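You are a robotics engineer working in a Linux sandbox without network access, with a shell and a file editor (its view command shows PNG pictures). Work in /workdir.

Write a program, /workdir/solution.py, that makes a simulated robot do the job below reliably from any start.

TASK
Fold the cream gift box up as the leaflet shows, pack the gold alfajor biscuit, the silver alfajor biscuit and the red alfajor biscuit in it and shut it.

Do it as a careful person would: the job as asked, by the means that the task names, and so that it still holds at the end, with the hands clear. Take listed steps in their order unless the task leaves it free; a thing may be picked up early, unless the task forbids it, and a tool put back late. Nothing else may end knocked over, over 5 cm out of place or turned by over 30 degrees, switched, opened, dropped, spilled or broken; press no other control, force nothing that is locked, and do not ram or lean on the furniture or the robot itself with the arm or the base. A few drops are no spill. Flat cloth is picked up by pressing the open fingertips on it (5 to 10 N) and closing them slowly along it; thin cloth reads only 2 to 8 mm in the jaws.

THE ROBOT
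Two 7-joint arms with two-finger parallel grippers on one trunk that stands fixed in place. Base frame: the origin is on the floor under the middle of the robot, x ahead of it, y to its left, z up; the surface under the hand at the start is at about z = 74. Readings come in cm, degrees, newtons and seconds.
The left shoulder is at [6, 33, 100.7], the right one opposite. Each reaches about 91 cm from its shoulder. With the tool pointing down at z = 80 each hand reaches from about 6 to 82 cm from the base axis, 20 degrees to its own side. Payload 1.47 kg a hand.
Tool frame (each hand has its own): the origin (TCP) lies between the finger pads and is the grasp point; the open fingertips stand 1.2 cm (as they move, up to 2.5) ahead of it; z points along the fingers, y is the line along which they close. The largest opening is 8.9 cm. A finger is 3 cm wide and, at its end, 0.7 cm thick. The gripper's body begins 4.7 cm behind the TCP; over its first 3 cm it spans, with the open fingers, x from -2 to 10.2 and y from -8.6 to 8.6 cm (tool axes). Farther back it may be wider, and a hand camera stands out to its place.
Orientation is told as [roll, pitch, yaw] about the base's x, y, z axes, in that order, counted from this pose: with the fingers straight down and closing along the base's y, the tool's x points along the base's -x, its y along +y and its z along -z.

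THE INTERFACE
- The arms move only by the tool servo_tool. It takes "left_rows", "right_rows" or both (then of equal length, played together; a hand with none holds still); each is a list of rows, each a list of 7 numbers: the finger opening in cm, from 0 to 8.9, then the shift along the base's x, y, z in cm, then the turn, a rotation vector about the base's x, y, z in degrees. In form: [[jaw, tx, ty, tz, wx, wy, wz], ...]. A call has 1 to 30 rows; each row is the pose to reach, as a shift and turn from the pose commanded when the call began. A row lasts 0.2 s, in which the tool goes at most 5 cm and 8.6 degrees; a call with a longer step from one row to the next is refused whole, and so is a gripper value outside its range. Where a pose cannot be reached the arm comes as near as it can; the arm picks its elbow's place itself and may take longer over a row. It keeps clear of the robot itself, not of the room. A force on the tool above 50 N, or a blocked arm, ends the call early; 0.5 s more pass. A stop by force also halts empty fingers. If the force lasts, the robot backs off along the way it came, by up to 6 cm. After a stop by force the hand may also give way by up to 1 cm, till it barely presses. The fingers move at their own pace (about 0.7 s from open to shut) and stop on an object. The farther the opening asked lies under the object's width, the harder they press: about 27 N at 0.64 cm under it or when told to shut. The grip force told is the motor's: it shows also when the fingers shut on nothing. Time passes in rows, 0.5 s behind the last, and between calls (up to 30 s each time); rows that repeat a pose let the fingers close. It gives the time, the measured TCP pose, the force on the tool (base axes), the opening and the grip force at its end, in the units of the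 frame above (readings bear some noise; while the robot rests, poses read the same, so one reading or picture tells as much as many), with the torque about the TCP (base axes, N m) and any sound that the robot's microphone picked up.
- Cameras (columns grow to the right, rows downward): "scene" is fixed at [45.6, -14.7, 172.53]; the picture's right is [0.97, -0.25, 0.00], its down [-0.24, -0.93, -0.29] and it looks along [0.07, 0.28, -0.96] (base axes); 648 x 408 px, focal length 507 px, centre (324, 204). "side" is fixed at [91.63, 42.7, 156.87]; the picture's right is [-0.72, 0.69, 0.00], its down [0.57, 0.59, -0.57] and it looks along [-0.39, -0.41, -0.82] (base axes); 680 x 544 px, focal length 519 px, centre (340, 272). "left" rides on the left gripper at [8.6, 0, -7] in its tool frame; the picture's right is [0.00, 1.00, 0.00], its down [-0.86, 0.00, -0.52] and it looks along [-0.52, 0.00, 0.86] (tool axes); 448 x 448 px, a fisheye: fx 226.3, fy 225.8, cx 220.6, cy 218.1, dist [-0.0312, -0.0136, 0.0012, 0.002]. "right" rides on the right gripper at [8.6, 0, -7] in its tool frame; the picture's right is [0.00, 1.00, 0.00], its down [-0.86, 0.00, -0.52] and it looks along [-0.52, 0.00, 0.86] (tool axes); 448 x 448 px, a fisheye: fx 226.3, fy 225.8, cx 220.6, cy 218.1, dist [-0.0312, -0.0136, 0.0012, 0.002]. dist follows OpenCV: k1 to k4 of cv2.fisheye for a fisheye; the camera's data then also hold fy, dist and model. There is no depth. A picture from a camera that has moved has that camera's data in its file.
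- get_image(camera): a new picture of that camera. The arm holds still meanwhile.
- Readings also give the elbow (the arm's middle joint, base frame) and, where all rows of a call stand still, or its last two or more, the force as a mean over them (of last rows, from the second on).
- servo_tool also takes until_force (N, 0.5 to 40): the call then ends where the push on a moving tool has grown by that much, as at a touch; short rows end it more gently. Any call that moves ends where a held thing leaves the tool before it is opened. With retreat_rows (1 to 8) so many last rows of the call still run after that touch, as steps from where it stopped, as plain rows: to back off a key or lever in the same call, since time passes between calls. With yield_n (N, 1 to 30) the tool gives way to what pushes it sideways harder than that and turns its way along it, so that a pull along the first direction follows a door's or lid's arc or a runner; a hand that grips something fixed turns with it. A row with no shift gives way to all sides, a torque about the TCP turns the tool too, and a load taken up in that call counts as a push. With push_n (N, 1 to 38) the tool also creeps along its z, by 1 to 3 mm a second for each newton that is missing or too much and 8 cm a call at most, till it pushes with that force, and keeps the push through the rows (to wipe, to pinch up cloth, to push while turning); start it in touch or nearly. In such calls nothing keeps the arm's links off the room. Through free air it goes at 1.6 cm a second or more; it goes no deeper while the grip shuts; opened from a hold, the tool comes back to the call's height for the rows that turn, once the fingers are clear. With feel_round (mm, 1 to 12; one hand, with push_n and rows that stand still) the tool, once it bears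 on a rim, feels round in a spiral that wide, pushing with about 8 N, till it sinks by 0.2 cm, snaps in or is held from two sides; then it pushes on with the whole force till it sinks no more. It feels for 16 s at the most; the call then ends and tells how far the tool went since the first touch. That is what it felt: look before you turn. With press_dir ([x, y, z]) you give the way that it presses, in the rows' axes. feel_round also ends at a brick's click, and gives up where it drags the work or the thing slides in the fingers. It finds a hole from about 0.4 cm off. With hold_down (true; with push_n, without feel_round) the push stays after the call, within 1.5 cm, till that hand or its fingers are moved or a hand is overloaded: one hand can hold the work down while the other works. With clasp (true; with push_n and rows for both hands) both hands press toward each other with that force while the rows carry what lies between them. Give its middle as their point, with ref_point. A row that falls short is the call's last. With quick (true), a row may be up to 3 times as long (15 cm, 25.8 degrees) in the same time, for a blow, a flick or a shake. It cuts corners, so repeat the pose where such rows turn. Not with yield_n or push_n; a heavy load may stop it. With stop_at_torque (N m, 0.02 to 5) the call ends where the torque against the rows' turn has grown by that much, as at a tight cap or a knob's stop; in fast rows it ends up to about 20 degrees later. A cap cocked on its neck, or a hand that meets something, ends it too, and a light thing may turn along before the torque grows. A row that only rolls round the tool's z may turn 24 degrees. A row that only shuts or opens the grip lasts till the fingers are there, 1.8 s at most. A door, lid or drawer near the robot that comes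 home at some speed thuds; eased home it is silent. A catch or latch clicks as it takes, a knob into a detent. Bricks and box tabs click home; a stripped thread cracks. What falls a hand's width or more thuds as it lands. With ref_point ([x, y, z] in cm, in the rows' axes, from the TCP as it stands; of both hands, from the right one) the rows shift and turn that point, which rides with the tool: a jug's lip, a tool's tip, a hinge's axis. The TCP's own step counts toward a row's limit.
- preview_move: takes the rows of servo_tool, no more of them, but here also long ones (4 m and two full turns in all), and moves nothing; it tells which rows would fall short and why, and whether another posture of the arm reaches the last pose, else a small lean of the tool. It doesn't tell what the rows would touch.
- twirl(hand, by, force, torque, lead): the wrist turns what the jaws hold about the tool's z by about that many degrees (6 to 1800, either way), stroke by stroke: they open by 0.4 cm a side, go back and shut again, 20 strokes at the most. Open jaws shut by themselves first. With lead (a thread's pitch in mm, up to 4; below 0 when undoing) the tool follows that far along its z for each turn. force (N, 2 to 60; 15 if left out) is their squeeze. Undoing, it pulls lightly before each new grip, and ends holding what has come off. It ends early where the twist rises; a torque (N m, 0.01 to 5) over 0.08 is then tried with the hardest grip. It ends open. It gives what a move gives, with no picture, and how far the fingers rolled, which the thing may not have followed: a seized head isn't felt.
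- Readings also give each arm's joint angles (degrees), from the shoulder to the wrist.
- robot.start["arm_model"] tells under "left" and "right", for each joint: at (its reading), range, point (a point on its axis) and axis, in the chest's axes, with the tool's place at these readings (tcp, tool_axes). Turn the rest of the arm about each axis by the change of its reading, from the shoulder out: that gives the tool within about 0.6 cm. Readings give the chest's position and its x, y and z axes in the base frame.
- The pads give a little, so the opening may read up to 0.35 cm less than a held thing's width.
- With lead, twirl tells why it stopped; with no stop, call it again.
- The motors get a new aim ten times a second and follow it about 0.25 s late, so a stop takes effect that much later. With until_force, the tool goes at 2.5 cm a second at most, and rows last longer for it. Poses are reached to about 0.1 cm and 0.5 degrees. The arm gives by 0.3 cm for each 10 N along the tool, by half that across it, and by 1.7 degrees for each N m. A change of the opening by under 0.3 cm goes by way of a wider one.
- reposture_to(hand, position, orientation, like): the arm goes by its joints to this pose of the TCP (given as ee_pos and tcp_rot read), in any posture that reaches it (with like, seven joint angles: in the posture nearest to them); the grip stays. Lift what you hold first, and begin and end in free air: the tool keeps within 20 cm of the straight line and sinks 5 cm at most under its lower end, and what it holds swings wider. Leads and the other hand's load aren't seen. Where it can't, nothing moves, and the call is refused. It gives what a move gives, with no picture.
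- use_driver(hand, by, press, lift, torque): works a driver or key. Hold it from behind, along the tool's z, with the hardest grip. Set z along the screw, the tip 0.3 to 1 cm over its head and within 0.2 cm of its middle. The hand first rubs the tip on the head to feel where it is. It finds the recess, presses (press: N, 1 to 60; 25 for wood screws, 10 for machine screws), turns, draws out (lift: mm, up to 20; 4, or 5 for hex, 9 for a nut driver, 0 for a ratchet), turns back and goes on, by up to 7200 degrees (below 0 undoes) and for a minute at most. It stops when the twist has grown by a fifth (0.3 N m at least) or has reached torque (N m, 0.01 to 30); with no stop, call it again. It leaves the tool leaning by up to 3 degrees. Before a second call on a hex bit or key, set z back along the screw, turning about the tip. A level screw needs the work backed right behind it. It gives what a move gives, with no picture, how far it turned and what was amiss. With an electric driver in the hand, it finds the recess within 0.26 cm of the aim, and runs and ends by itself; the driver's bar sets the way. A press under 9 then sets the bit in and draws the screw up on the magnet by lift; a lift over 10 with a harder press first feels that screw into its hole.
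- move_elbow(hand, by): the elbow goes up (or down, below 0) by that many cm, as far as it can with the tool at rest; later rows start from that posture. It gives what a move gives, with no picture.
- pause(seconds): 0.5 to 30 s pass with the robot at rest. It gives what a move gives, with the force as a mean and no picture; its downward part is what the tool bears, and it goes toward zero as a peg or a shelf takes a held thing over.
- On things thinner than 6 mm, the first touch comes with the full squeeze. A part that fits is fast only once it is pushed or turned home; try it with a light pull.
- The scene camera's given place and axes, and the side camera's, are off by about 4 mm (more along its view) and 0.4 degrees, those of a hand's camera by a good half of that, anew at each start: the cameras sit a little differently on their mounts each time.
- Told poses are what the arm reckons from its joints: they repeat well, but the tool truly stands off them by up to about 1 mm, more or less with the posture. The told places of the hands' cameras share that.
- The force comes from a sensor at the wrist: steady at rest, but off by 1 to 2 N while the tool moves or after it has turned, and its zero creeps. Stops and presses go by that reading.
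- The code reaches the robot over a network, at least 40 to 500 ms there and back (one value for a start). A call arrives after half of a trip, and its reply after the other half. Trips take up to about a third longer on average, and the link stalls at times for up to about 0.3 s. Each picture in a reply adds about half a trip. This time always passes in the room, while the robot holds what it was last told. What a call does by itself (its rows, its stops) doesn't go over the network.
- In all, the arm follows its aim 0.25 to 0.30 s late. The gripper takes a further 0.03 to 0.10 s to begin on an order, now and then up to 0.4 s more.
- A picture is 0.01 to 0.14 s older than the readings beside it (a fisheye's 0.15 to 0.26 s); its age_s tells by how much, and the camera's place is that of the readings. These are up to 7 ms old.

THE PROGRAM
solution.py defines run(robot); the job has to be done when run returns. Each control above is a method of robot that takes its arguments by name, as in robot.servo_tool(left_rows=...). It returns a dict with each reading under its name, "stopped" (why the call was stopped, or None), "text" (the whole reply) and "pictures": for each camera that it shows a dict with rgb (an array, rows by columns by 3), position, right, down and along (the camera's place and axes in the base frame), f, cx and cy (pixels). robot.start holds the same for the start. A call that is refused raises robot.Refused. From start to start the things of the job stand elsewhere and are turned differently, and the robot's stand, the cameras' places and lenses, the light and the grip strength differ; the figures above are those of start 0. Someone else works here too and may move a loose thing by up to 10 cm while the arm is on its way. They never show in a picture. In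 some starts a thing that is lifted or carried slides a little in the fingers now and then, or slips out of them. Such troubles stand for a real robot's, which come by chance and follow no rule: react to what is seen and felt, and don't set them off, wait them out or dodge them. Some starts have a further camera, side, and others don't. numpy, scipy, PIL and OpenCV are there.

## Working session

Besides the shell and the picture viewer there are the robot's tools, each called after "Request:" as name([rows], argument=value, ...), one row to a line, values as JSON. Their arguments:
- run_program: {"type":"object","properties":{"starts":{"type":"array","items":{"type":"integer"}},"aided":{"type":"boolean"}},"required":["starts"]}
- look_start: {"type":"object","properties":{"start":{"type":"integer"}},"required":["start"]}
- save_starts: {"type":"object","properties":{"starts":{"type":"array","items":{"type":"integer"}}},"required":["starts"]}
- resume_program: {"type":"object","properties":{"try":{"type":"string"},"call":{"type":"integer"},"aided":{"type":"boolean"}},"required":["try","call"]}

Start 0 reads:
time_s: 0.0
left_ee_pos: [44.32, 29.89, 100.99]
left_tcp_rot: [0.1, 0.0, 0.1]
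left_wrist_force: [0.0, 0.0, 0.0]
left_moment: [0.0, 0.0, 0.0]
left_gripper_width: 8.89
left_grasp_force: 0.1
left_joint angles: [73.2, -35.9, -54.9, 126.4, -29.5, 78.0, -149.1]
left_elbow: [5.92, 48.37, 126.2]
right_ee_pos: [44.42, -12.98, 102.47]
right_tcp_rot: [0.0, 0.0, 0.0]
right_wrist_force: [0.0, 0.0, 0.0]
right_moment: [0.0, 0.0, 0.0]
right_gripper_width: 8.89
right_grasp_force: 0.1
right_joint angles: [53.1, -9.5, -23.8, 116.8, -4.0, 72.0, -149.1]
right_elbow: [7.6, -34.43, 130.4]
chest position: [-0.0, 0.0, 100.7]
chest axes: [[1.0, -0.0002, 0.0], [0.0002, 1.0, 0.0], [0.0, 0.0, 1.0]]
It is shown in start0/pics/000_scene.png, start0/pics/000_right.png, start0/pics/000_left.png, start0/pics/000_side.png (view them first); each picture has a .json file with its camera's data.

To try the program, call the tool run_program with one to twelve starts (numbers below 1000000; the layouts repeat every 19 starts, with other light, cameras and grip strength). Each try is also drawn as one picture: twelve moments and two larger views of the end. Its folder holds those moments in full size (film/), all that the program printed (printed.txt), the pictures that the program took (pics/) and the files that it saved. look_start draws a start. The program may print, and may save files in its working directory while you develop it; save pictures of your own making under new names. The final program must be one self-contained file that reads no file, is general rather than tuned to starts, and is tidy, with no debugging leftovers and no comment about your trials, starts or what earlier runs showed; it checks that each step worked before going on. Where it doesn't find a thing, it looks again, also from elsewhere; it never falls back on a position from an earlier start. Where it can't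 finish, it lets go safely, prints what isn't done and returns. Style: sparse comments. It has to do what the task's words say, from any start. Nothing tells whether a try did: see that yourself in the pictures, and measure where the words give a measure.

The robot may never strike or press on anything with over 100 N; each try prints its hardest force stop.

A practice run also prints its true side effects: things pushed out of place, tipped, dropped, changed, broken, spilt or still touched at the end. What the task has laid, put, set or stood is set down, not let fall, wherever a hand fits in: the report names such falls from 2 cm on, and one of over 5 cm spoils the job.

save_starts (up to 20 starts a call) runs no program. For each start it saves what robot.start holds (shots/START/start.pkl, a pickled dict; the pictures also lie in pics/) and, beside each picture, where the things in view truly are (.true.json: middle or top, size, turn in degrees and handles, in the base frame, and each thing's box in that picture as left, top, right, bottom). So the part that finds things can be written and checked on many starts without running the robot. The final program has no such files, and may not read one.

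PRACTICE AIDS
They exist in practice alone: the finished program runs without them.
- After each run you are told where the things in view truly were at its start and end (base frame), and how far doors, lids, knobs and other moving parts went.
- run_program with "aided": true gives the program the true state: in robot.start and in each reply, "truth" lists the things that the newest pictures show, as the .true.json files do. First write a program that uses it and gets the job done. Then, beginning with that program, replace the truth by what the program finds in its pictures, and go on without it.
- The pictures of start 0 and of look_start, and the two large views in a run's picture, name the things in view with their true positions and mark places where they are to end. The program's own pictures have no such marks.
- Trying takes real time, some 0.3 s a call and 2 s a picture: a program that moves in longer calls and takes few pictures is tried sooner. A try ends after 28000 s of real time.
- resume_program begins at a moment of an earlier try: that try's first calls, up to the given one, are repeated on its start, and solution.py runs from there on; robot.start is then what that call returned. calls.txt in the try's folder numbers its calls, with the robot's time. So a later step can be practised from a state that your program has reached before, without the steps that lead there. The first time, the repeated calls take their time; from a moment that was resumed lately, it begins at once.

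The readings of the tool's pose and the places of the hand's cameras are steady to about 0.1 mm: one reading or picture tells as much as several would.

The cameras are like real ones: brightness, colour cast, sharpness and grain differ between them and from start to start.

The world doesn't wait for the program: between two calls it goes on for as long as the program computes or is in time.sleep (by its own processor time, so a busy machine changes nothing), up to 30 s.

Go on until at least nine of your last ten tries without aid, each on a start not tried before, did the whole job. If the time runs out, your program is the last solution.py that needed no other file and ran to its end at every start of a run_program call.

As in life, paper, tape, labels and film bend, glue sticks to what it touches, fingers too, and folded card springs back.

```bash
cd /workdir; ls -laR . | head -60; cat start0/pics/*.json; nproc; free -g; python3 -V
```

```text
.:
total 16
drwxr-xr-x  4 agent agent 4096 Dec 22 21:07 .
drwxr-xr-x 22 root  root  4096 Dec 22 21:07 ..
drwxr-xr-x  2 agent agent 4096 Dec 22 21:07 pics
drwxr-xr-x  3 agent agent 4096 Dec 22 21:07 start0

./pics:
total 8
drwxr-xr-x 2 agent agent 4096 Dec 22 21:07 .
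drwxr-xr-x 4 agent agent 4096 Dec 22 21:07 ..

./start0:
total 12
drwxr-xr-x 3 agent agent 4096 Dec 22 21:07 .
drwxr-xr-x 4 agent agent 4096 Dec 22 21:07 ..
drwxr-xr-x 2 agent agent 4096 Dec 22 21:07 pics

./start0/pics:
total 1548
drwxr-xr-x 2 agent agent   4096 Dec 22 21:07 .
drwxr-xr-x 3 agent agent   4096 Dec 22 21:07 ..
-rw-r--r-- 1 agent agent    267 Jan  1  1970 000_left.json
-rw-r--r-- 1 agent agent 327054 Jan  1  1970 000_left.png
-rw-r--r-- 1 agent agent    263 Jan  1  1970 000_right.json
-rw-r--r-- 1 agent agent 236448 Jan  1  1970 000_right.png
-rw-r--r-- 1 agent agent    194 Jan  1  1970 000_scene.json
-rw-r--r-- 1 agent agent 398389 Jan  1  1970 000_scene.png
-rw-r--r-- 1 agent agent    193 Jan  1  1970 000_side.json
-rw-r--r-- 1 agent agent 590968 Jan  1  1970 000_side.png
{"position": [35.71, 29.92, 108.1], "right": [-0.001, 1.0, 0.002], "down": [0.8557, -0.0002, 0.5174], "along": [0.5174, 0.0022, -0.8557], "f": 226.3, "cx": 220.6, "cy": 218.1, "fy": 225.8, "dist": [-0.0312, -0.0136, 0.0012, 0.002], "model": "fisheye", "age_s": 0.191}{"position": [35.9, -12.9, 109.55], "right": [0.0001, 1.0, -0.0002], "down": [0.856, 0.0, 0.5169], "along": [0.517, -0.0003, -0.856], "f": 226.3, "cx": 220.6, "cy": 218.1, "fy": 225.8, "dist": [-0.0312, -0.0136, 0.0012, 0.002], "model": "fisheye", "age_s": 0.193}{"position": [45.6, -14.7, 172.53], "right": [0.9673, -0.2536, 0.0], "down": [-0.2426, -0.9252, -0.2919], "along": [0.074, 0.2823, -0.9565], "f": 507.2, "cx": 324.0, "cy": 204.0, "age_s": 0.047}{"position": [91.63, 42.7, 156.87], "right": [-0.7224, 0.6914, 0.0], "down": [0.5695, 0.595, -0.5671], "along": [-0.3921, -0.4097, -0.8236], "f": 518.7, "cx": 340.0, "cy": 272.0, "age_s": 0.03}2
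               total        used        free      shared  buff/cache   available
Mem:               3           0           3           0           0           3
Swap:              0           0           0
Python 3.13.15
```

View /workdir/start0/pics/000_scene.png

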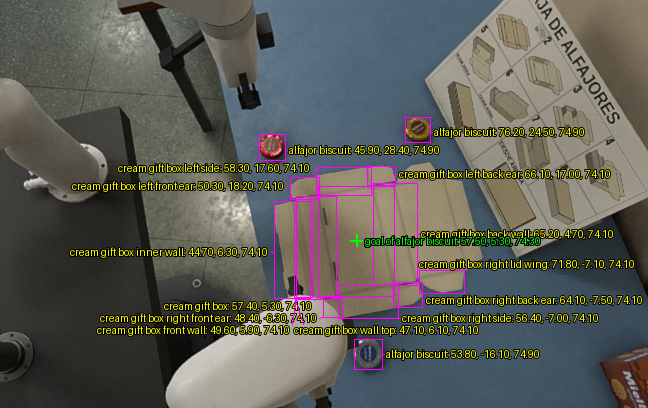

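View /workdir/start0/pics/000_right.png

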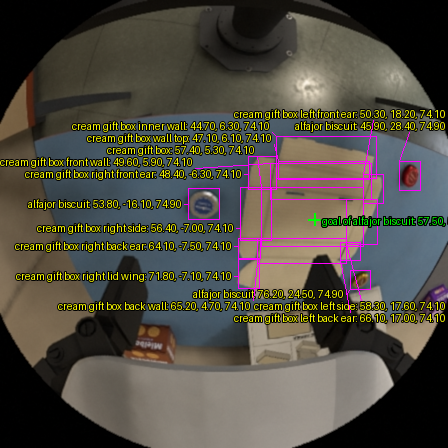

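View /workdir/start0/pics/000_left.png

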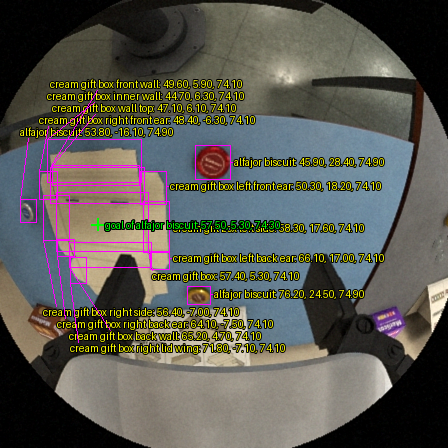

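View /workdir/start0/pics/000_side.png

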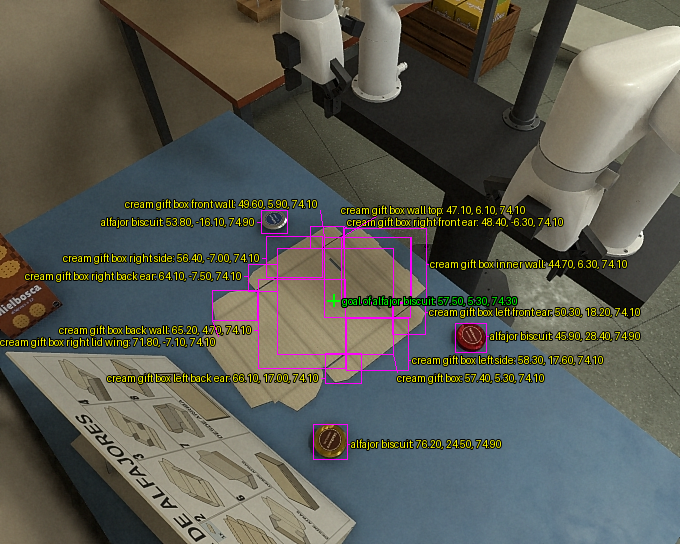

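Request:
save_starts(starts=[0,1,2,3,4,5,6,7,8,9,10,11,12,13,14,15,16,17,18])

```text
shots/0: start.pkl, pics/000_scene.true.json, pics/000_right.true.json, pics/000_left.true.json, pics/000_side.true.json
shots/1: start.pkl, pics/000_scene.true.json, pics/000_right.true.json, pics/000_left.true.json, pics/000_side.true.json
shots/2: start.pkl, pics/000_scene.true.json, pics/000_right.true.json, pics/000_left.true.json, pics/000_side.true.json
shots/3: start.pkl, pics/000_scene.true.json, pics/000_right.true.json, pics/000_left.true.json, pics/000_side.true.json
shots/4: start.pkl, pics/000_scene.true.json, pics/000_right.true.json, pics/000_left.true.json, pics/000_side.true.json
shots/5: start.pkl, pics/000_scene.true.json, pics/000_right.true.json, pics/000_left.true.json, pics/000_side.true.json
shots/6: start.pkl, pics/000_scene.true.json, pics/000_right.true.json, pics/000_left.true.json, pics/000_side.true.json
shots/7: start.pkl, pics/000_scene.true.json, pics/000_right.true.json, pics/000_left.true.json, pics/000_side.true.json
shots/8: start.pkl, pics/000_scene.true.json, pics/000_right.true.json, pics/000_left.true.json, pics/000_side.true.json
shots/9: start.pkl, pics/000_scene.true.json, pics/000_right.true.json, pics/000_left.true.json, pics/000_side.true.json
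shots/10: start.pkl, pics/000_scene.true.json, pics/000_right.true.json, pics/000_left.true.json, pics/000_side.true.json
shots/11: start.pkl, pics/000_scene.true.json, pics/000_right.true.json, pics/000_left.true.json, pics/000_side.true.json
shots/12: start.pkl, pics/000_scene.true.json, pics/000_right.true.json, pics/000_left.true.json, pics/000_side.true.json
shots/13: start.pkl, pics/000_scene.true.json, pics/000_right.true.json, pics/000_left.true.json, pics/000_side.true.json
shots/14: start.pkl, pics/000_scene.true.json, pics/000_right.true.json, pics/000_left.true.json, pics/000_side.true.json
shots/15: start.pkl, pics/000_scene.true.json, pics/000_right.true.json, pics/000_left.true.json, pics/000_side.true.json
shots/16: start.pkl, pics/000_scene.true.json, pics/000_right.true.json, pics/000_left.true.json, pics/000_side.true.json
shots/17: start.pkl, pics/000_scene.true.json, pics/000_right.true.json, pics/000_left.true.json, pics/000_side.true.json
shots/18: start.pkl, pics/000_scene.true.json, pics/000_right.true.json, pics/000_left.true.json, pics/000_side.true.json
```

```bash
cd /workdir; ls shots/0 shots/0/pics shots/1/pics; python3 -c "
import json,pickle
for c in ['scene','right','left','side']:
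    d=json.load(open('shots/0/pics/000_%s.true.json'%c))
    print(c)
    if isinstance(d,dict):
        for k,v in d.items():
            if isinstance(v,list):
                for e in v: print(k,e)
            else: print(k,v)
    else:
        for e in d: print(e)
s=pickle.load(open('shots/0/start.pkl','rb'))
for k,v in s.items():
    if k!='pictures': print(k,v)
print({k:{kk:(vv if kk!='rgb' else vv.shape) for kk,vv in v.items()} for k,v in s['pictures'].items()})
"
```

```text
shots/0:
pics
start.pkl

shots/0/pics:
000_left.json
000_left.png
000_left.true.json
000_right.json
000_right.png
000_right.true.json
000_scene.json
000_scene.png
000_scene.true.json
000_side.json
000_side.png
000_side.true.json

shots/1/pics:
000_left.json
000_left.png
000_left.true.json
000_right.json
000_right.png
000_right.true.json
000_scene.json
000_scene.png
000_scene.true.json
000_side.json
000_side.png
000_side.true.json
scene
time_s 0.0
things {'name': 'cream gift box', 'centre': [57.4, 5.3, 74.1], 'size': [20.3, 11.3, 0.3], 'yaw': -94.0, 'tilt': 0, 'foot_top_z': [74.0, 74.3], 'box': [318, 186, 394, 296]}
things {'name': 'alfajor biscuit', 'centre': [76.2, 24.5, 74.9], 'size': [5.3, 5.3, 1.8], 'yaw': 19.0, 'tilt': 0, 'foot_top_z': [74.0, 75.8], 'box': [405, 117, 430, 142]}
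things {'name': 'cream gift box inside', 'top': [57.5, 5.3, 74.3], 'size': [17.6, 7.6], 'yaw': -94.0}
things {'name': 'alfajor biscuit', 'centre': [53.8, -16.1, 74.9], 'size': [5.3, 5.3, 1.8], 'yaw': -102.0, 'tilt': 0, 'foot_top_z': [74.0, 75.8], 'box': [354, 339, 382, 369]}
things {'name': 'alfajor biscuit', 'centre': [45.9, 28.4, 74.9], 'size': [5.3, 5.3, 1.8], 'yaw': 66.0, 'tilt': 0, 'foot_top_z': [74.0, 75.8], 'box': [259, 134, 285, 160]}
things {'name': 'cream gift box right front ear', 'centre': [48.4, -6.3, 74.1], 'handles': [[46.4, -5.7, 74.1]], 'moves': 'turns', 'axis': [0.08, 1.0, 0.0], 'pivot': [51.1, -6.6, 74.1], 'now': -0.0, 'shut_open': [90.0, 0.0], 'box': [323, 297, 342, 317]}
things {'name': 'cream gift box left front ear', 'centre': [50.3, 18.2, 74.1], 'handles': [[48.2, 17.5, 74.1]], 'moves': 'turns', 'axis': [0.08, 1.0, 0.0], 'pivot': [53.0, 18.1, 74.1], 'now': -0.0, 'shut_open': [90.0, 0.0], 'box': [290, 177, 319, 199]}
things {'name': 'cream gift box right side', 'centre': [56.4, -7.0, 74.1], 'moves': 'turns', 'axis': [-1.0, 0.08, 0.0], 'pivot': [56.6, -4.8, 74.1], 'now': 0.0, 'shut_open': [90.0, 0.0], 'box': [338, 285, 398, 318]}
things {'name': 'cream gift box left side', 'centre': [58.3, 17.6, 74.1], 'moves': 'turns', 'axis': [1.0, -0.08, 0.0], 'pivot': [58.2, 15.4, 74.1], 'now': 0.0, 'shut_open': [90.0, 0.0], 'box': [316, 167, 371, 195]}
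things {'name': 'cream gift box wall top', 'centre': [47.1, 6.1, 74.1], 'moves': 'turns', 'axis': [0.08, 1.0, 0.0], 'pivot': [47.4, 6.1, 74.1], 'now': -0.0, 'shut_open': [90.0, 0.0], 'box': [294, 201, 313, 297]}
things {'name': 'cream gift box inner wall', 'centre': [44.7, 6.3, 74.1], 'handles': [[43.3, 6.4, 74.1]], 'moves': 'turns', 'axis': [0.08, 1.0, 0.0], 'pivot': [46.8, 6.2, 74.1], 'now': -0.0, 'shut_open': [90.0, 0.0], 'box': [274, 201, 310, 298]}
things {'name': 'cream gift box front wall', 'centre': [49.6, 5.9, 74.1], 'moves': 'turns', 'axis': [0.08, 1.0, 0.0], 'pivot': [51.7, 5.8, 74.1], 'now': -0.0, 'shut_open': [90.0, 0.0], 'box': [296, 196, 336, 299]}
things {'name': 'cream gift box right back ear', 'centre': [64.1, -7.5, 74.1], 'handles': [[66.0, -7.3, 74.1]], 'moves': 'turns', 'axis': [-0.08, -1.0, 0.0], 'pivot': [61.7, -7.4, 74.1], 'now': 0.0, 'shut_open': [90.0, 0.0], 'box': [393, 282, 422, 307]}
things {'name': 'cream gift box left back ear', 'centre': [66.1, 17.0, 74.1], 'handles': [[67.8, 16.0, 74.1]], 'moves': 'turns', 'axis': [-0.08, -1.0, 0.0], 'pivot': [63.6, 17.2, 74.1], 'now': 0.0, 'shut_open': [90.0, 0.0], 'box': [367, 166, 395, 185]}
things {'name': 'cream gift box back wall', 'centre': [65.2, 4.7, 74.1], 'moves': 'turns', 'axis': [-0.08, -1.0, 0.0], 'pivot': [63.0, 4.9, 74.1], 'now': -0.0, 'shut_open': [90.0, 0.0], 'box': [373, 183, 417, 285]}
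things {'name': 'cream gift box right lid wing', 'centre': [71.8, -7.1, 74.1], 'handles': [[72.7, -8.3, 74.1]], 'moves': 'turns', 'axis': [-1.0, 0.08, 0.0], 'pivot': [71.7, -5.5, 74.1], 'now': 0.0, 'shut_open': [90.0, 0.0], 'box': [419, 270, 464, 293]}
right
time_s 0.0
things {'name': 'cream gift box', 'centre': [57.4, 5.3, 74.1], 'size': [20.3, 11.3, 0.3], 'yaw': -94.0, 'tilt': 0, 'foot_top_z': [74.0, 74.3], 'box': [261, 187, 363, 246]}
things {'name': 'alfajor biscuit', 'centre': [76.2, 24.5, 74.9], 'size': [5.3, 5.3, 1.8], 'yaw': 19.0, 'tilt': 0, 'foot_top_z': [74.0, 75.8], 'box': [350, 270, 370, 289]}
things {'name': 'cream gift box inside', 'top': [57.5, 5.3, 74.3], 'size': [17.6, 7.6], 'yaw': -94.0}
things {'name': 'alfajor biscuit', 'centre': [53.8, -16.1, 74.9], 'size': [5.3, 5.3, 1.8], 'yaw': -102.0, 'tilt': 0, 'foot_top_z': [74.0, 75.8], 'box': [188, 188, 219, 219]}
things {'name': 'alfajor biscuit', 'centre': [45.9, 28.4, 74.9], 'size': [5.3, 5.3, 1.8], 'yaw': 66.0, 'tilt': 0, 'foot_top_z': [74.0, 75.8], 'box': [399, 161, 420, 190]}
things {'name': 'cream gift box right front ear', 'centre': [48.4, -6.3, 74.1], 'handles': [[46.4, -5.7, 74.1]], 'moves': 'turns', 'axis': [0.08, 1.0, 0.0], 'pivot': [51.1, -6.6, 74.1], 'now': -0.0, 'shut_open': [90.0, 0.0], 'box': [248, 156, 276, 189]}
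things {'name': 'cream gift box left front ear', 'centre': [50.3, 18.2, 74.1], 'handles': [[48.2, 17.5, 74.1]], 'moves': 'turns', 'axis': [0.08, 1.0, 0.0], 'pivot': [53.0, 18.1, 74.1], 'now': -0.0, 'shut_open': [90.0, 0.0], 'box': [363, 174, 383, 203]}
things {'name': 'cream gift box right side', 'centre': [56.4, -7.0, 74.1], 'moves': 'turns', 'axis': [-1.0, 0.08, 0.0], 'pivot': [56.6, -4.8, 74.1], 'now': 0.0, 'shut_open': [90.0, 0.0], 'box': [240, 187, 271, 240]}
things {'name': 'cream gift box left side', 'centre': [58.3, 17.6, 74.1], 'moves': 'turns', 'axis': [1.0, -0.08, 0.0], 'pivot': [58.2, 15.4, 74.1], 'now': 0.0, 'shut_open': [90.0, 0.0], 'box': [346, 199, 377, 244]}
things {'name': 'cream gift box wall top', 'centre': [47.1, 6.1, 74.1], 'moves': 'turns', 'axis': [0.08, 1.0, 0.0], 'pivot': [47.4, 6.1, 74.1], 'now': -0.0, 'shut_open': [90.0, 0.0], 'box': [278, 161, 369, 179]}
things {'name': 'cream gift box inner wall', 'centre': [44.7, 6.3, 74.1], 'handles': [[43.3, 6.4, 74.1]], 'moves': 'turns', 'axis': [0.08, 1.0, 0.0], 'pivot': [46.8, 6.2, 74.1], 'now': -0.0, 'shut_open': [90.0, 0.0], 'box': [276, 136, 376, 178]}
things {'name': 'cream gift box front wall', 'centre': [49.6, 5.9, 74.1], 'moves': 'turns', 'axis': [0.08, 1.0, 0.0], 'pivot': [51.7, 5.8, 74.1], 'now': -0.0, 'shut_open': [90.0, 0.0], 'box': [270, 163, 371, 199]}
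things {'name': 'cream gift box right back ear', 'centre': [64.1, -7.5, 74.1], 'handles': [[66.0, -7.3, 74.1]], 'moves': 'turns', 'axis': [-0.08, -1.0, 0.0], 'pivot': [61.7, -7.4, 74.1], 'now': 0.0, 'shut_open': [90.0, 0.0], 'box': [238, 238, 260, 258]}
things {'name': 'cream gift box left back ear', 'centre': [66.1, 17.0, 74.1], 'handles': [[67.8, 16.0, 74.1]], 'moves': 'turns', 'axis': [-0.08, -1.0, 0.0], 'pivot': [63.6, 17.2, 74.1], 'now': 0.0, 'shut_open': [90.0, 0.0], 'box': [340, 242, 360, 260]}
things {'name': 'cream gift box back wall', 'centre': [65.2, 4.7, 74.1], 'moves': 'turns', 'axis': [-0.08, -1.0, 0.0], 'pivot': [63.0, 4.9, 74.1], 'now': -0.0, 'shut_open': [90.0, 0.0], 'box': [257, 238, 346, 263]}
things {'name': 'cream gift box right lid wing', 'centre': [71.8, -7.1, 74.1], 'handles': [[72.7, -8.3, 74.1]], 'moves': 'turns', 'axis': [-1.0, 0.08, 0.0], 'pivot': [71.7, -5.5, 74.1], 'now': 0.0, 'shut_open': [90.0, 0.0], 'box': [238, 259, 259, 288]}
left
time_s 0.0
things {'name': 'cream gift box', 'centre': [57.4, 5.3, 74.1], 'size': [20.3, 11.3, 0.3], 'yaw': -94.0, 'tilt': 0, 'foot_top_z': [74.0, 74.3], 'box': [56, 192, 148, 251]}
things {'name': 'alfajor biscuit', 'centre': [76.2, 24.5, 74.9], 'size': [5.3, 5.3, 1.8], 'yaw': 19.0, 'tilt': 0, 'foot_top_z': [74.0, 75.8], 'box': [187, 286, 210, 304]}
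things {'name': 'cream gift box inside', 'top': [57.5, 5.3, 74.3], 'size': [17.6, 7.6], 'yaw': -94.0}
things {'name': 'alfajor biscuit', 'centre': [53.8, -16.1, 74.9], 'size': [5.3, 5.3, 1.8], 'yaw': -102.0, 'tilt': 0, 'foot_top_z': [74.0, 75.8], 'box': [20, 199, 36, 222]}
things {'name': 'alfajor biscuit', 'centre': [45.9, 28.4, 74.9], 'size': [5.3, 5.3, 1.8], 'yaw': 66.0, 'tilt': 0, 'foot_top_z': [74.0, 75.8], 'box': [195, 145, 230, 179]}
things {'name': 'cream gift box right front ear', 'centre': [48.4, -6.3, 74.1], 'handles': [[46.4, -5.7, 74.1]], 'moves': 'turns', 'axis': [0.08, 1.0, 0.0], 'pivot': [51.1, -6.6, 74.1], 'now': -0.0, 'shut_open': [90.0, 0.0], 'box': [39, 171, 57, 199]}
things {'name': 'cream gift box left front ear', 'centre': [50.3, 18.2, 74.1], 'handles': [[48.2, 17.5, 74.1]], 'moves': 'turns', 'axis': [0.08, 1.0, 0.0], 'pivot': [53.0, 18.1, 74.1], 'now': -0.0, 'shut_open': [90.0, 0.0], 'box': [140, 171, 166, 204]}
things {'name': 'cream gift box right side', 'centre': [56.4, -7.0, 74.1], 'moves': 'turns', 'axis': [-1.0, 0.08, 0.0], 'pivot': [56.6, -4.8, 74.1], 'now': 0.0, 'shut_open': [90.0, 0.0], 'box': [43, 195, 69, 240]}
things {'name': 'cream gift box left side', 'centre': [58.3, 17.6, 74.1], 'moves': 'turns', 'axis': [1.0, -0.08, 0.0], 'pivot': [58.2, 15.4, 74.1], 'now': 0.0, 'shut_open': [90.0, 0.0], 'box': [143, 201, 169, 252]}
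things {'name': 'cream gift box wall top', 'centre': [47.1, 6.1, 74.1], 'moves': 'turns', 'axis': [0.08, 1.0, 0.0], 'pivot': [47.4, 6.1, 74.1], 'now': -0.0, 'shut_open': [90.0, 0.0], 'box': [52, 165, 139, 185]}
things {'name': 'cream gift box inner wall', 'centre': [44.7, 6.3, 74.1], 'handles': [[43.3, 6.4, 74.1]], 'moves': 'turns', 'axis': [0.08, 1.0, 0.0], 'pivot': [46.8, 6.2, 74.1], 'now': -0.0, 'shut_open': [90.0, 0.0], 'box': [47, 139, 141, 182]}
things {'name': 'cream gift box front wall', 'centre': [49.6, 5.9, 74.1], 'moves': 'turns', 'axis': [0.08, 1.0, 0.0], 'pivot': [51.7, 5.8, 74.1], 'now': -0.0, 'shut_open': [90.0, 0.0], 'box': [50, 167, 144, 203]}
things {'name': 'cream gift box right back ear', 'centre': [64.1, -7.5, 74.1], 'handles': [[66.0, -7.3, 74.1]], 'moves': 'turns', 'axis': [-0.08, -1.0, 0.0], 'pivot': [61.7, -7.4, 74.1], 'now': 0.0, 'shut_open': [90.0, 0.0], 'box': [57, 239, 74, 256]}
things {'name': 'cream gift box left back ear', 'centre': [66.1, 17.0, 74.1], 'handles': [[67.8, 16.0, 74.1]], 'moves': 'turns', 'axis': [-0.08, -1.0, 0.0], 'pivot': [63.6, 17.2, 74.1], 'now': 0.0, 'shut_open': [90.0, 0.0], 'box': [150, 251, 169, 269]}
things {'name': 'cream gift box back wall', 'centre': [65.2, 4.7, 74.1], 'moves': 'turns', 'axis': [-0.08, -1.0, 0.0], 'pivot': [63.0, 4.9, 74.1], 'now': -0.0, 'shut_open': [90.0, 0.0], 'box': [69, 242, 151, 267]}
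things {'name': 'cream gift box right lid wing', 'centre': [71.8, -7.1, 74.1], 'handles': [[72.7, -8.3, 74.1]], 'moves': 'turns', 'axis': [-1.0, 0.08, 0.0], 'pivot': [71.7, -5.5, 74.1], 'now': 0.0, 'shut_open': [90.0, 0.0], 'box': [70, 257, 86, 283]}
side
time_s 0.0
things {'name': 'cream gift box', 'centre': [57.4, 5.3, 74.1], 'size': [20.3, 11.3, 0.3], 'yaw': -94.0, 'tilt': 0, 'foot_top_z': [74.0, 74.3], 'box': [277, 248, 393, 354]}
things {'name': 'alfajor biscuit', 'centre': [76.2, 24.5, 74.9], 'size': [5.3, 5.3, 1.8], 'yaw': 19.0, 'tilt': 0, 'foot_top_z': [74.0, 75.8], 'box': [313, 424, 347, 459]}
things {'name': 'cream gift box inside', 'top': [57.5, 5.3, 74.3], 'size': [17.6, 7.6], 'yaw': -94.0}
things {'name': 'alfajor biscuit', 'centre': [53.8, -16.1, 74.9], 'size': [5.3, 5.3, 1.8], 'yaw': -102.0, 'tilt': 0, 'foot_top_z': [74.0, 75.8], 'box': [261, 210, 287, 233]}
things {'name': 'alfajor biscuit', 'centre': [45.9, 28.4, 74.9], 'size': [5.3, 5.3, 1.8], 'yaw': 66.0, 'tilt': 0, 'foot_top_z': [74.0, 75.8], 'box': [455, 323, 486, 352]}
things {'name': 'cream gift box right front ear', 'centre': [48.4, -6.3, 74.1], 'handles': [[46.4, -5.7, 74.1]], 'moves': 'turns', 'axis': [0.08, 1.0, 0.0], 'pivot': [51.1, -6.6, 74.1], 'now': -0.0, 'shut_open': [90.0, 0.0], 'box': [310, 226, 343, 248]}
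things {'name': 'cream gift box left front ear', 'centre': [50.3, 18.2, 74.1], 'handles': [[48.2, 17.5, 74.1]], 'moves': 'turns', 'axis': [0.08, 1.0, 0.0], 'pivot': [53.0, 18.1, 74.1], 'now': -0.0, 'shut_open': [90.0, 0.0], 'box': [392, 303, 425, 334]}
things {'name': 'cream gift box right side', 'centre': [56.4, -7.0, 74.1], 'moves': 'turns', 'axis': [-1.0, 0.08, 0.0], 'pivot': [56.6, -4.8, 74.1], 'now': 0.0, 'shut_open': [90.0, 0.0], 'box': [266, 236, 322, 277]}
things {'name': 'cream gift box left side', 'centre': [58.3, 17.6, 74.1], 'moves': 'turns', 'axis': [1.0, -0.08, 0.0], 'pivot': [58.2, 15.4, 74.1], 'now': 0.0, 'shut_open': [90.0, 0.0], 'box': [346, 318, 408, 370]}
things {'name': 'cream gift box wall top', 'centre': [47.1, 6.1, 74.1], 'moves': 'turns', 'axis': [0.08, 1.0, 0.0], 'pivot': [47.4, 6.1, 74.1], 'now': -0.0, 'shut_open': [90.0, 0.0], 'box': [341, 237, 411, 303]}
things {'name': 'cream gift box inner wall', 'centre': [44.7, 6.3, 74.1], 'handles': [[43.3, 6.4, 74.1]], 'moves': 'turns', 'axis': [0.08, 1.0, 0.0], 'pivot': [46.8, 6.2, 74.1], 'now': -0.0, 'shut_open': [90.0, 0.0], 'box': [344, 228, 426, 302]}
things {'name': 'cream gift box front wall', 'centre': [49.6, 5.9, 74.1], 'moves': 'turns', 'axis': [0.08, 1.0, 0.0], 'pivot': [51.7, 5.8, 74.1], 'now': -0.0, 'shut_open': [90.0, 0.0], 'box': [324, 237, 410, 317]}
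things {'name': 'cream gift box right back ear', 'centre': [64.1, -7.5, 74.1], 'handles': [[66.0, -7.3, 74.1]], 'moves': 'turns', 'axis': [-0.08, -1.0, 0.0], 'pivot': [61.7, -7.4, 74.1], 'now': 0.0, 'shut_open': [90.0, 0.0], 'box': [248, 264, 277, 291]}
things {'name': 'cream gift box left back ear', 'centre': [66.1, 17.0, 74.1], 'handles': [[67.8, 16.0, 74.1]], 'moves': 'turns', 'axis': [-0.08, -1.0, 0.0], 'pivot': [63.6, 17.2, 74.1], 'now': 0.0, 'shut_open': [90.0, 0.0], 'box': [325, 353, 361, 383]}
things {'name': 'cream gift box back wall', 'centre': [65.2, 4.7, 74.1], 'moves': 'turns', 'axis': [-0.08, -1.0, 0.0], 'pivot': [63.0, 4.9, 74.1], 'now': -0.0, 'shut_open': [90.0, 0.0], 'box': [258, 279, 345, 368]}
things {'name': 'cream gift box right lid wing', 'centre': [71.8, -7.1, 74.1], 'handles': [[72.7, -8.3, 74.1]], 'moves': 'turns', 'axis': [-1.0, 0.08, 0.0], 'pivot': [71.7, -5.5, 74.1], 'now': 0.0, 'shut_open': [90.0, 0.0], 'box': [212, 290, 257, 320]}
stopped None
text time_s: 0.0
left_ee_pos: [44.32, 29.89, 100.99]
left_tcp_rot: [0.1, 0.0, 0.1]
left_wrist_force: [0.0, 0.0, 0.0]
left_moment: [0.0, 0.0, 0.0]
left_gripper_width: 8.89
left_grasp_force: 0.1
left_joint angles: [73.2, -35.9, -54.9, 126.4, -29.5, 78.0, -149.1]
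left_elbow: [5.92, 48.37, 126.2]
right_ee_pos: [44.42, -12.98, 102.47]
right_tcp_rot: [0.0, 0.0, 0.0]
right_wrist_force: [0.0, 0.0, 0.0]
right_moment: [0.0, 0.0, 0.0]
right_gripper_width: 8.89
right_grasp_force: 0.1
right_joint angles: [53.1, -9.5, -23.8, 116.8, -4.0, 72.0, -149.1]
right_elbow: [7.6, -34.43, 130.4]
chest position: [-0.0, 0.0, 100.7]
chest axes: [[1.0, -0.0002, 0.0], [0.0002, 1.0, 0.0], [0.0, 0.0, 1.0]]
time_s 0.0
left_ee_pos [44.32, 29.89, 100.99]
left_tcp_rot [0.1, 0.0, 0.1]
left_wrist_force [0.0, 0.0, 0.0]
left_moment [0.0, 0.0, 0.0]
left_gripper_width 8.89
left_grasp_force 0.1
left_joint angles [73.2, -35.9, -54.9, 126.4, -29.5, 78.0, -149.1]
left_elbow [5.92, 48.37, 126.2]
right_ee_pos [44.42, -12.98, 102.47]
right_tcp_rot [0.0, 0.0, 0.0]
right_wrist_force [0.0, 0.0, 0.0]
right_moment [0.0, 0.0, 0.0]
right_gripper_width 8.89
right_grasp_force 0.1
right_joint angles [53.1, -9.5, -23.8, 116.8, -4.0, 72.0, -149.1]
right_elbow [7.6, -34.43, 130.4]
chest position [-0.0, 0.0, 100.7]
chest axes [[1.0, -0.0002, 0.0], [0.0002, 1.0, 0.0], [0.0, 0.0, 1.0]]
arm_model {'left': {'at': [73.2, -35.92, -54.91, 126.35, -29.52, 78.02, -149.06], 'range': [[-175.0, 175.0], [-116.0, 118.0], [-175.0, 175.0], [-3.0, 181.0], [-175.0, 175.0], [-95.0, 178.0], [-175.0, 175.0]], 'point': [[6.0, 33.0, 0.0], [6.0, 33.0, 0.0], [1.03, 49.46, 23.73], [5.85, 48.36, 25.5], [37.77, 33.73, 24.97], [37.77, 33.73, 24.97], [44.3, 29.85, 15.26]], 'axis': [[0.0, 0.0, -1.0], [0.9573, 0.289, 0.0], [0.1695, -0.5617, -0.8098], [0.3588, 0.8005, -0.4801], [-0.8398, 0.5014, 0.2084], [0.513, 0.8584, 0.0022], [-0.0004, -0.0023, 1.0]], 'slides': [False, False, False, False, False, False, False], 'tcp': [44.31, 29.89, 0.28], 'tool_axes': [[-1.0, -0.0012, -0.0004], [-0.0012, 1.0, 0.0023], [0.0004, 0.0023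, -1.0]]}, 'right': {'at': [53.13, -9.54, -23.76, 116.82, -4.03, 71.96, -149.09], 'range': [[-175.0, 175.0], [-116.0, 118.0], [-175.0, 175.0], [-3.0, 181.0], [-175.0, 175.0], [-95.0, 178.0], [-175.0, 175.0]], 'point': [[6.0, -33.0, 0.0], [6.0, -33.0, 0.0], [3.08, -36.89, 28.89], [7.62, -34.37, 29.69], [37.9, -16.87, 26.44], [37.9, -16.87, 26.44], [44.42, -12.97, 16.74]], 'axis': [[0.0, 0.0, 1.0], [-0.8, 0.6, 0.0], [-0.0995, -0.1326, 0.9862], [-0.4937, 0.867, 0.0668], [0.8158, 0.4884, -0.3096], [-0.5137, 0.858, 0.0], [0.0, 0.0001, -1.0]], 'slides': [False, False, False, False, False, False, False], 'tcp': [44.42, -12.97, 1.76], 'tool_axes': [[-1.0, 0.0, 0.0], [0.0, 1.0, 0.0001], [0.0, 0.0001, -1.0]]}}
{'scene': {'position': array([ 45.6 , -14.7 , 172.53]), 'right': array([ 0.9673, -0.2536,  0.    ]), 'down': array([-0.2426, -0.9252, -0.2919]), 'along': array([ 0.074 ,  0.2823, -0.9565]), 'f': 507.2, 'cx': 324.0, 'cy': 204.0, 'age_s': 0.047, 'rgb': (408, 648, 3)}, 'right': {'position': array([ 35.9 , -12.9 , 109.55]), 'right': array([ 1.e-04,  1.e+00, -2.e-04]), 'down': array([0.856 , 0.    , 0.5169]), 'along': array([ 5.17e-01, -3.00e-04, -8.56e-01]), 'f': 226.3, 'cx': 220.6, 'cy': 218.1, 'fy': 225.8, 'dist': array([-0.0312, -0.0136,  0.0012,  0.002 ]), 'model': 'fisheye', 'age_s': 0.193, 'rgb': (448, 448, 3)}, 'left': {'position': array([ 35.71,  29.92, 108.1 ]), 'right': array([-0.001,  1.   ,  0.002]), 'down': array([ 8.557e-01, -2.000e-04,  5.174e-01]), 'along': array([ 0.5174,  0.0022, -0.8557]), 'f': 226.3, 'cx': 220.6, 'cy': 218.1, 'fy': 225.8, 'dist': array([-0.0312, -0.0136,  0.0012,  0.002 ]), 'model': 'fisheye', 'age_s': 0.191, 'rgb': (448, 448, 3)}, 'side': {'position': array([ 91.63,  42.7 , 156.87]), 'right': array([-0.7224,  0.6914,  0.    ]), 'down': array([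 0.5695,  0.595 , -0.5671]), 'along': array([-0.3921, -0.4097, -0.8236]), 'f': 518.7, 'cx': 340.0, 'cy': 272.0, 'age_s': 0.03, 'rgb': (544, 680, 3)}}
```

```bash
cd /workdir; mkdir -p v; python3 -c "
import json,pickle,numpy as np
from PIL import Image
for s in range(19):
    seen={}
    st=pickle.load(open('shots/%d/start.pkl'%s,'rb'))
    print('==',s,list(st['pictures']), st['left_ee_pos'],st['right_ee_pos'],st['chest position'], st['pictures']['scene']['position'],st['pictures']['scene']['rgb'].shape,st['pictures']['left']['rgb'].shape)
    for c in st['pictures']:
        d=json.load(open('shots/%d/pics/000_%s.true.json'%(s,c)))
        for e in d['things']:
            seen[(e['name'],tuple(e.get('centre',e.get('top'))))]=e
    for k,e in seen.items():
        if 'size' in e: print('  ',e['name'],k[1],e['size'],e['yaw'])
    print('   ',[k[0][15:] for k,e in seen.items() if 'size' not in e])
for c in ['scene','side']:
    im=Image.open('shots/0/pics/000_%s.png'%c); im.resize((im.width*2,im.height*2),Image.LANCZOS).save('v/s0_%s.png'%c)
"
```

```text
== 0 ['scene', 'right', 'left', 'side'] [44.32, 29.89, 100.99] [44.42, -12.98, 102.47] [-0.0, 0.0, 100.7] [ 45.6  -14.7  172.53] (408, 648, 3) (448, 448, 3)
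   cream gift box (57.4, 5.3, 74.1) [20.3, 11.3, 0.3] -94.0
   alfajor biscuit (76.2, 24.5, 74.9) [5.3, 5.3, 1.8] 19.0
   cream gift box inside (57.5, 5.3, 74.3) [17.6, 7.6] -94.0
   alfajor biscuit (53.8, -16.1, 74.9) [5.3, 5.3, 1.8] -102.0
   alfajor biscuit (45.9, 28.4, 74.9) [5.3, 5.3, 1.8] 66.0
    ['right front ear', 'left front ear', 'right side', 'left side', 'wall top', 'inner wall', 'front wall', 'right back ear', 'left back ear', 'back wall', 'right lid wing']
== 1 ['scene', 'right', 'left', 'side'] [47.85, 37.1, 100.26] [45.56, -8.16, 100.3] [-0.01, -0.0, 100.71] [ 44.23  11.99 178.47] (408, 648, 3) (448, 448, 3)
   cream gift box (54.9, 6.3, 74.1) [20.3, 11.3, 0.3] -85.0
   alfajor biscuit (46.9, 32.6, 74.9) [5.3, 5.3, 1.8] 12.0
   cream gift box inside (55.1, 6.3, 74.3) [17.6, 7.6] -85.0
   alfajor biscuit (65.0, -20.3, 74.9) [5.3, 5.3, 1.8] 164.0
   alfajor biscuit (77.6, 38.7, 74.9) [5.3, 5.3, 1.8] -9.0
    ['right front ear', 'right side', 'wall top', 'inner wall', 'front wall', 'right back ear', 'left front ear', 'left side', 'left back ear', 'back wall', 'right lid wing']
== 2 ['scene', 'right', 'left', 'side'] [38.35, 25.93, 108.23] [37.14, -12.66, 107.67] [0.0, -0.01, 100.7] [ 24.9  -11.09 171.19] (408, 648, 3) (448, 448, 3)
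   cream gift box (55.1, 0.8, 74.1) [20.3, 11.3, 0.3] -102.0
   alfajor biscuit (49.2, 35.3, 74.9) [5.3, 5.3, 1.8] 56.0
   cream gift box inside (55.3, 0.8, 74.3) [17.6, 7.6] -102.0
   alfajor biscuit (62.1, -23.8, 74.9) [5.3, 5.3, 1.8] -60.0
   alfajor biscuit (61.8, 33.6, 74.9) [5.3, 5.3, 1.8] 86.0
    ['right front ear', 'right side', 'inner wall', 'left front ear', 'wall top', 'front wall', 'right back ear', 'left side', 'back wall']
== 3 ['scene', 'right', 'left', 'side'] [37.06, 12.7, 108.05] [52.28, -32.11, 101.94] [-0.01, -0.02, 100.7] [ 40.52  -3.08 175.16] (408, 648, 3) (448, 448, 3)
   cream gift box (58.7, -11.5, 74.1) [20.3, 11.3, 0.3] -25.0
   alfajor biscuit (71.8, 19.0, 74.9) [5.3, 5.3, 1.8] 20.0
   cream gift box inside (58.8, -11.3, 74.3) [17.6, 7.6] -25.0
   alfajor biscuit (63.0, -42.1, 74.9) [5.3, 5.3, 1.8] 15.0
   alfajor biscuit (63.6, 28.1, 74.9) [5.3, 5.3, 1.8] 89.0
    ['inner wall', 'wall top', 'front wall', 'right front ear', 'left front ear', 'right side', 'left side', 'left back ear', 'left lid wing', 'back wall', 'right back ear']
== 4 ['scene', 'right', 'left', 'side'] [45.78, 19.37, 104.36] [54.4, -23.94, 99.0] [0.02, -0.01, 100.71] [ 43.46   4.45 175.33] (408, 648, 3) (448, 448, 3)
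   cream gift box (61.2, -2.4, 74.1) [20.3, 11.3, 0.3] -96.0
   alfajor biscuit (59.9, 29.3, 74.9) [5.3, 5.3, 1.8] -15.0
   cream gift box inside (61.3, -2.5, 74.3) [17.6, 7.6] -96.0
   alfajor biscuit (86.7, -22.9, 74.9) [5.3, 5.3, 1.8] 103.0
   alfajor biscuit (69.3, 19.3, 74.9) [5.3, 5.3, 1.8] 0.0
    ['right front ear', 'right side', 'right back ear', 'left front ear', 'front wall', 'right lid wing', 'wall top', 'inner wall', 'back wall', 'left side', 'lid']
== 5 ['scene', 'right', 'left', 'side'] [38.03, 26.39, 108.22] [46.13, -3.53, 104.08] [0.0, -0.0, 100.7] [ 41.26  46.48 173.12] (408, 648, 3) (448, 448, 3)
   cream gift box (56.8, 8.8, 74.1) [20.3, 11.3, 0.3] -57.0
   alfajor biscuit (66.3, 39.1, 74.9) [5.3, 5.3, 1.8] 179.0
   cream gift box inside (56.9, 8.9, 74.3) [17.6, 7.6] -57.0
   alfajor biscuit (63.4, -11.6, 74.9) [5.3, 5.3, 1.8] -172.0
   alfajor biscuit (51.0, 41.0, 74.9) [5.3, 5.3, 1.8] -53.0
    ['inner wall', 'wall top', 'front wall', 'right front ear', 'right side', 'left front ear', 'left side', 'back wall', 'right back ear', 'left back ear', 'left lid wing']
== 6 ['scene', 'right', 'left', 'side'] [48.77, 21.87, 100.21] [44.78, -11.41, 103.89] [-0.0, -0.02, 100.69] [ 48.2   30.08 172.  ] (408, 648, 3) (448, 448, 3)
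   cream gift box (66.1, 0.1, 74.1) [20.3, 11.3, 0.3] 74.0
   alfajor biscuit (51.9, 24.4, 74.9) [5.3, 5.3, 1.8] 62.0
   cream gift box inside (65.9, 0.1, 74.3) [17.6, 7.6] 74.0
   alfajor biscuit (55.8, -24.9, 74.9) [5.3, 5.3, 1.8] -160.0
   alfajor biscuit (62.3, 28.8, 74.9) [5.3, 5.3, 1.8] -158.0
    ['right lid wing', 'right back ear', 'left lid wing', 'lid flap', 'lid', 'left back ear', 'back wall', 'left side', 'right side', 'left front ear', 'right front ear']
== 7 ['scene', 'right', 'left', 'side'] [43.43, 16.12, 102.49] [42.38, -18.64, 103.98] [0.0, -0.0, 100.71] [ 42.76  -7.98 176.03] (408, 648, 3) (448, 448, 3)
   cream gift box (53.2, -6.8, 74.1) [20.3, 11.3, 0.3] -128.0
   alfajor biscuit (54.1, 15.2, 74.9) [5.3, 5.3, 1.8] -41.0
   cream gift box inside (53.3, -6.9, 74.3) [17.6, 7.6] -128.0
   alfajor biscuit (65.0, -33.4, 74.9) [5.3, 5.3, 1.8] 150.0
   alfajor biscuit (66.1, 31.3, 74.9) [5.3, 5.3, 1.8] 178.0
    ['right side', 'right front ear', 'right back ear', 'left front ear', 'inner wall', 'wall top', 'front wall', 'right lid wing', 'back wall', 'left side', 'lid']
== 8 ['scene', 'right', 'left', 'side'] [44.43, 23.39, 98.74] [42.17, -19.08, 107.8] [0.02, -0.01, 100.69] [ 29.9   13.81 172.37] (408, 648, 3) (448, 448, 3)
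   cream gift box (61.7, -1.0, 74.1) [20.3, 11.3, 0.3] 122.0
   alfajor biscuit (40.0, 17.4, 74.9) [5.3, 5.3, 1.8] 163.0
   cream gift box inside (61.6, -1.1, 74.3) [17.6, 7.6] 122.0
   alfajor biscuit (56.7, -37.1, 74.9) [5.3, 5.3, 1.8] 101.0
   alfajor biscuit (59.2, 20.4, 74.9) [5.3, 5.3, 1.8] 54.0
    ['right side', 'right back ear', 'right front ear', 'right lid wing', 'lid flap', 'lid', 'left lid wing', 'back wall', 'left back ear', 'front wall', 'wall top']
== 9 ['scene', 'right', 'left', 'side'] [40.16, 23.0, 108.25] [45.22, -9.99, 98.74] [-0.0, -0.01, 100.69] [ 41.22   9.06 176.07] (408, 648, 3) (448, 448, 3)
   cream gift box (61.4, 5.5, 74.1) [20.3, 11.3, 0.3] 134.0
   alfajor biscuit (51.4, 25.7, 74.9) [5.3, 5.3, 1.8] -92.0
   cream gift box inside (61.3, 5.4, 74.3) [17.6, 7.6] 134.0
   alfajor biscuit (61.9, -27.6, 74.9) [5.3, 5.3, 1.8] 13.0
   alfajor biscuit (74.3, 32.3, 74.9) [5.3, 5.3, 1.8] -107.0
    ['lid flap', 'lid', 'left lid wing', 'right lid wing', 'back wall', 'left back ear', 'right back ear', 'left side', 'right side', 'right front ear', 'front wall']
== 10 ['scene', 'right', 'left', 'side'] [46.47, 24.53, 100.38] [37.74, -10.48, 106.73] [0.0, -0.01, 100.7] [ 29.18 -36.49 205.15] (408, 648, 3) (448, 448, 3)
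   cream gift box (67.8, 1.4, 74.1) [20.3, 11.3, 0.3] 137.0
   alfajor biscuit (59.7, 26.2, 74.9) [5.3, 5.3, 1.8] 72.0
   cream gift box inside (67.7, 1.3, 74.3) [17.6, 7.6] 137.0
   alfajor biscuit (46.9, -27.2, 74.9) [5.3, 5.3, 1.8] -15.0
   alfajor biscuit (73.6, 25.6, 74.9) [5.3, 5.3, 1.8] 73.0
    ['right side', 'right front ear', 'right back ear', 'right lid wing', 'lid flap', 'lid', 'back wall', 'front wall', 'wall top', 'inner wall', 'left lid wing']
== 11 ['scene', 'right', 'left', 'side'] [43.28, 16.39, 100.03] [43.48, -15.87, 107.21] [-0.0, 0.01, 100.69] [ 48.16   7.93 175.59] (408, 648, 3) (448, 448, 3)
   cream gift box (56.0, -0.4, 74.1) [20.3, 11.3, 0.3] -118.0
   alfajor biscuit (57.6, 29.9, 74.9) [5.3, 5.3, 1.8] -52.0
   cream gift box inside (56.2, -0.5, 74.3) [17.6, 7.6] -118.0
   alfajor biscuit (78.6, -24.9, 74.9) [5.3, 5.3, 1.8] -7.0
   alfajor biscuit (70.8, 16.8, 74.9) [5.3, 5.3, 1.8] 9.0
    ['inner wall', 'left front ear', 'wall top', 'front wall', 'left side', 'right side', 'right front ear', 'right back ear', 'left back ear', 'back wall', 'right lid wing']
== 12 ['scene', 'right', 'left', 'side'] [43.96, 14.49, 102.35] [42.39, -18.53, 101.47] [-0.01, -0.0, 100.69] [ 41.45 -33.32 171.64] (408, 648, 3) (448, 448, 3)
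   cream gift box (53.7, -4.5, 74.1) [20.3, 11.3, 0.3] 161.0
   alfajor biscuit (52.9, 27.0, 74.9) [5.3, 5.3, 1.8] 148.0
   cream gift box inside (53.7, -4.7, 74.3) [17.6, 7.6] 161.0
   alfajor biscuit (56.8, -33.7, 74.9) [5.3, 5.3, 1.8] 89.0
   alfajor biscuit (58.7, 18.1, 74.9) [5.3, 5.3, 1.8] 4.0
    ['right lid wing', 'lid', 'lid flap', 'right front ear', 'back wall', 'right back ear', 'right side', 'inner wall', 'left lid wing', 'wall top', 'front wall']
== 13 ['scene', 'right', 'left', 'side'] [38.64, 37.46, 107.49] [46.12, -4.15, 103.4] [0.0, -0.01, 100.7] [ 38.35  38.91 174.44] (408, 648, 3) (448, 448, 3)
   cream gift box (65.9, 16.9, 74.1) [20.3, 11.3, 0.3] 169.0
   alfajor biscuit (52.2, 34.5, 74.9) [5.3, 5.3, 1.8] 176.0
   cream gift box inside (65.8, 16.8, 74.3) [17.6, 7.6] 169.0
   alfajor biscuit (48.6, -7.7, 74.9) [5.3, 5.3, 1.8] -1.0
   alfajor biscuit (46.0, 18.4, 74.9) [5.3, 5.3, 1.8] 132.0
    ['right lid wing', 'lid flap', 'right back ear', 'lid', 'back wall', 'right side', 'right front ear', 'left lid wing', 'left back ear']
== 14 ['scene', 'right', 'left', 'side'] [43.87, 24.19, 104.39] [44.08, -14.24, 103.28] [0.01, -0.0, 100.69] [ 12.36   3.7  207.92] (408, 648, 3) (448, 448, 3)
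   cream gift box (58.9, -1.4, 74.1) [20.3, 11.3, 0.3] -28.0
   alfajor biscuit (51.1, 29.9, 74.9) [5.3, 5.3, 1.8] -167.0
   cream gift box inside (59.0, -1.2, 74.3) [17.6, 7.6] -28.0
   alfajor biscuit (70.9, -22.5, 74.9) [5.3, 5.3, 1.8] 142.0
   alfajor biscuit (75.2, 28.6, 74.9) [5.3, 5.3, 1.8] 118.0
    ['inner wall', 'wall top', 'left front ear', 'front wall', 'left lid wing', 'left back ear', 'left side', 'right front ear', 'right side', 'lid', 'back wall']
== 15 ['scene', 'right', 'left', 'side'] [48.55, 18.04, 98.61] [41.6, -20.27, 106.4] [0.01, -0.01, 100.71] [ 12.1    4.32 174.87] (408, 648, 3) (448, 448, 3)
   cream gift box (59.9, -5.7, 74.1) [20.3, 11.3, 0.3] -158.0
   alfajor biscuit (39.6, 27.3, 74.9) [5.3, 5.3, 1.8] 72.0
   cream gift box inside (60.0, -5.9, 74.3) [17.6, 7.6] -158.0
   alfajor biscuit (44.1, -34.8, 74.9) [5.3, 5.3, 1.8] -163.0
   alfajor biscuit (50.5, 25.3, 74.9) [5.3, 5.3, 1.8] 74.0
    ['inner wall', 'wall top', 'front wall', 'right front ear', 'left front ear', 'right back ear', 'right side', 'right lid wing', 'left side', 'back wall', 'lid']
== 16 ['scene', 'right', 'left', 'side'] [44.31, 13.38, 100.25] [40.9, -21.64, 104.32] [-0.01, 0.0, 100.69] [ 21.3  -21.51 210.4 ] (408, 648, 3) (448, 448, 3)
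   cream gift box (53.2, -7.1, 74.1) [20.3, 11.3, 0.3] -112.0
   alfajor biscuit (41.1, 14.7, 74.9) [5.3, 5.3, 1.8] 162.0
   cream gift box inside (53.3, -7.1, 74.3) [17.6, 7.6] -112.0
   alfajor biscuit (45.2, -31.1, 74.9) [5.3, 5.3, 1.8] 154.0
   alfajor biscuit (62.8, 11.8, 74.9) [5.3, 5.3, 1.8] 107.0
    ['left front ear', 'inner wall', 'left side', 'right front ear', 'wall top', 'right side', 'front wall', 'right back ear', 'left back ear', 'right lid wing', 'back wall']
== 17 ['scene', 'right', 'left', 'side'] [41.01, 21.39, 108.28] [42.62, -18.05, 105.44] [0.0, -0.0, 100.7] [ 39.27  13.04 169.59] (408, 648, 3) (448, 448, 3)
   cream gift box (63.3, -3.3, 74.1) [20.3, 11.3, 0.3] 117.0
   alfajor biscuit (54.1, 19.4, 74.9) [5.3, 5.3, 1.8] -62.0
   cream gift box inside (63.2, -3.4, 74.3) [17.6, 7.6] 117.0
   alfajor biscuit (77.5, -24.6, 74.9) [5.3, 5.3, 1.8] 77.0
   alfajor biscuit (71.7, 21.0, 74.9) [5.3, 5.3, 1.8] 85.0
    ['lid flap', 'lid', 'left lid wing', 'back wall', 'right lid wing', 'left back ear', 'right back ear', 'right side', 'left side', 'right front ear']
== 18 ['scene', 'right', 'left', 'side'] [41.44, 20.64, 107.06] [44.24, -13.49, 104.32] [-0.0, -0.01, 100.71] [ 20.44  17.4  207.64] (408, 648, 3) (448, 448, 3)
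   cream gift box (58.3, -5.0, 74.1) [20.3, 11.3, 0.3] -58.0
   alfajor biscuit (44.5, 15.5, 74.9) [5.3, 5.3, 1.8] 36.0
   cream gift box inside (58.4, -4.9, 74.3) [17.6, 7.6] -58.0
   alfajor biscuit (65.9, -27.8, 74.9) [5.3, 5.3, 1.8] 11.0
   alfajor biscuit (66.0, 32.6, 74.9) [5.3, 5.3, 1.8] 133.0
    ['inner wall', 'wall top', 'front wall', 'left front ear', 'right front ear', 'left side', 'right side', 'back wall', 'left back ear', 'right back ear', 'left lid wing']
```

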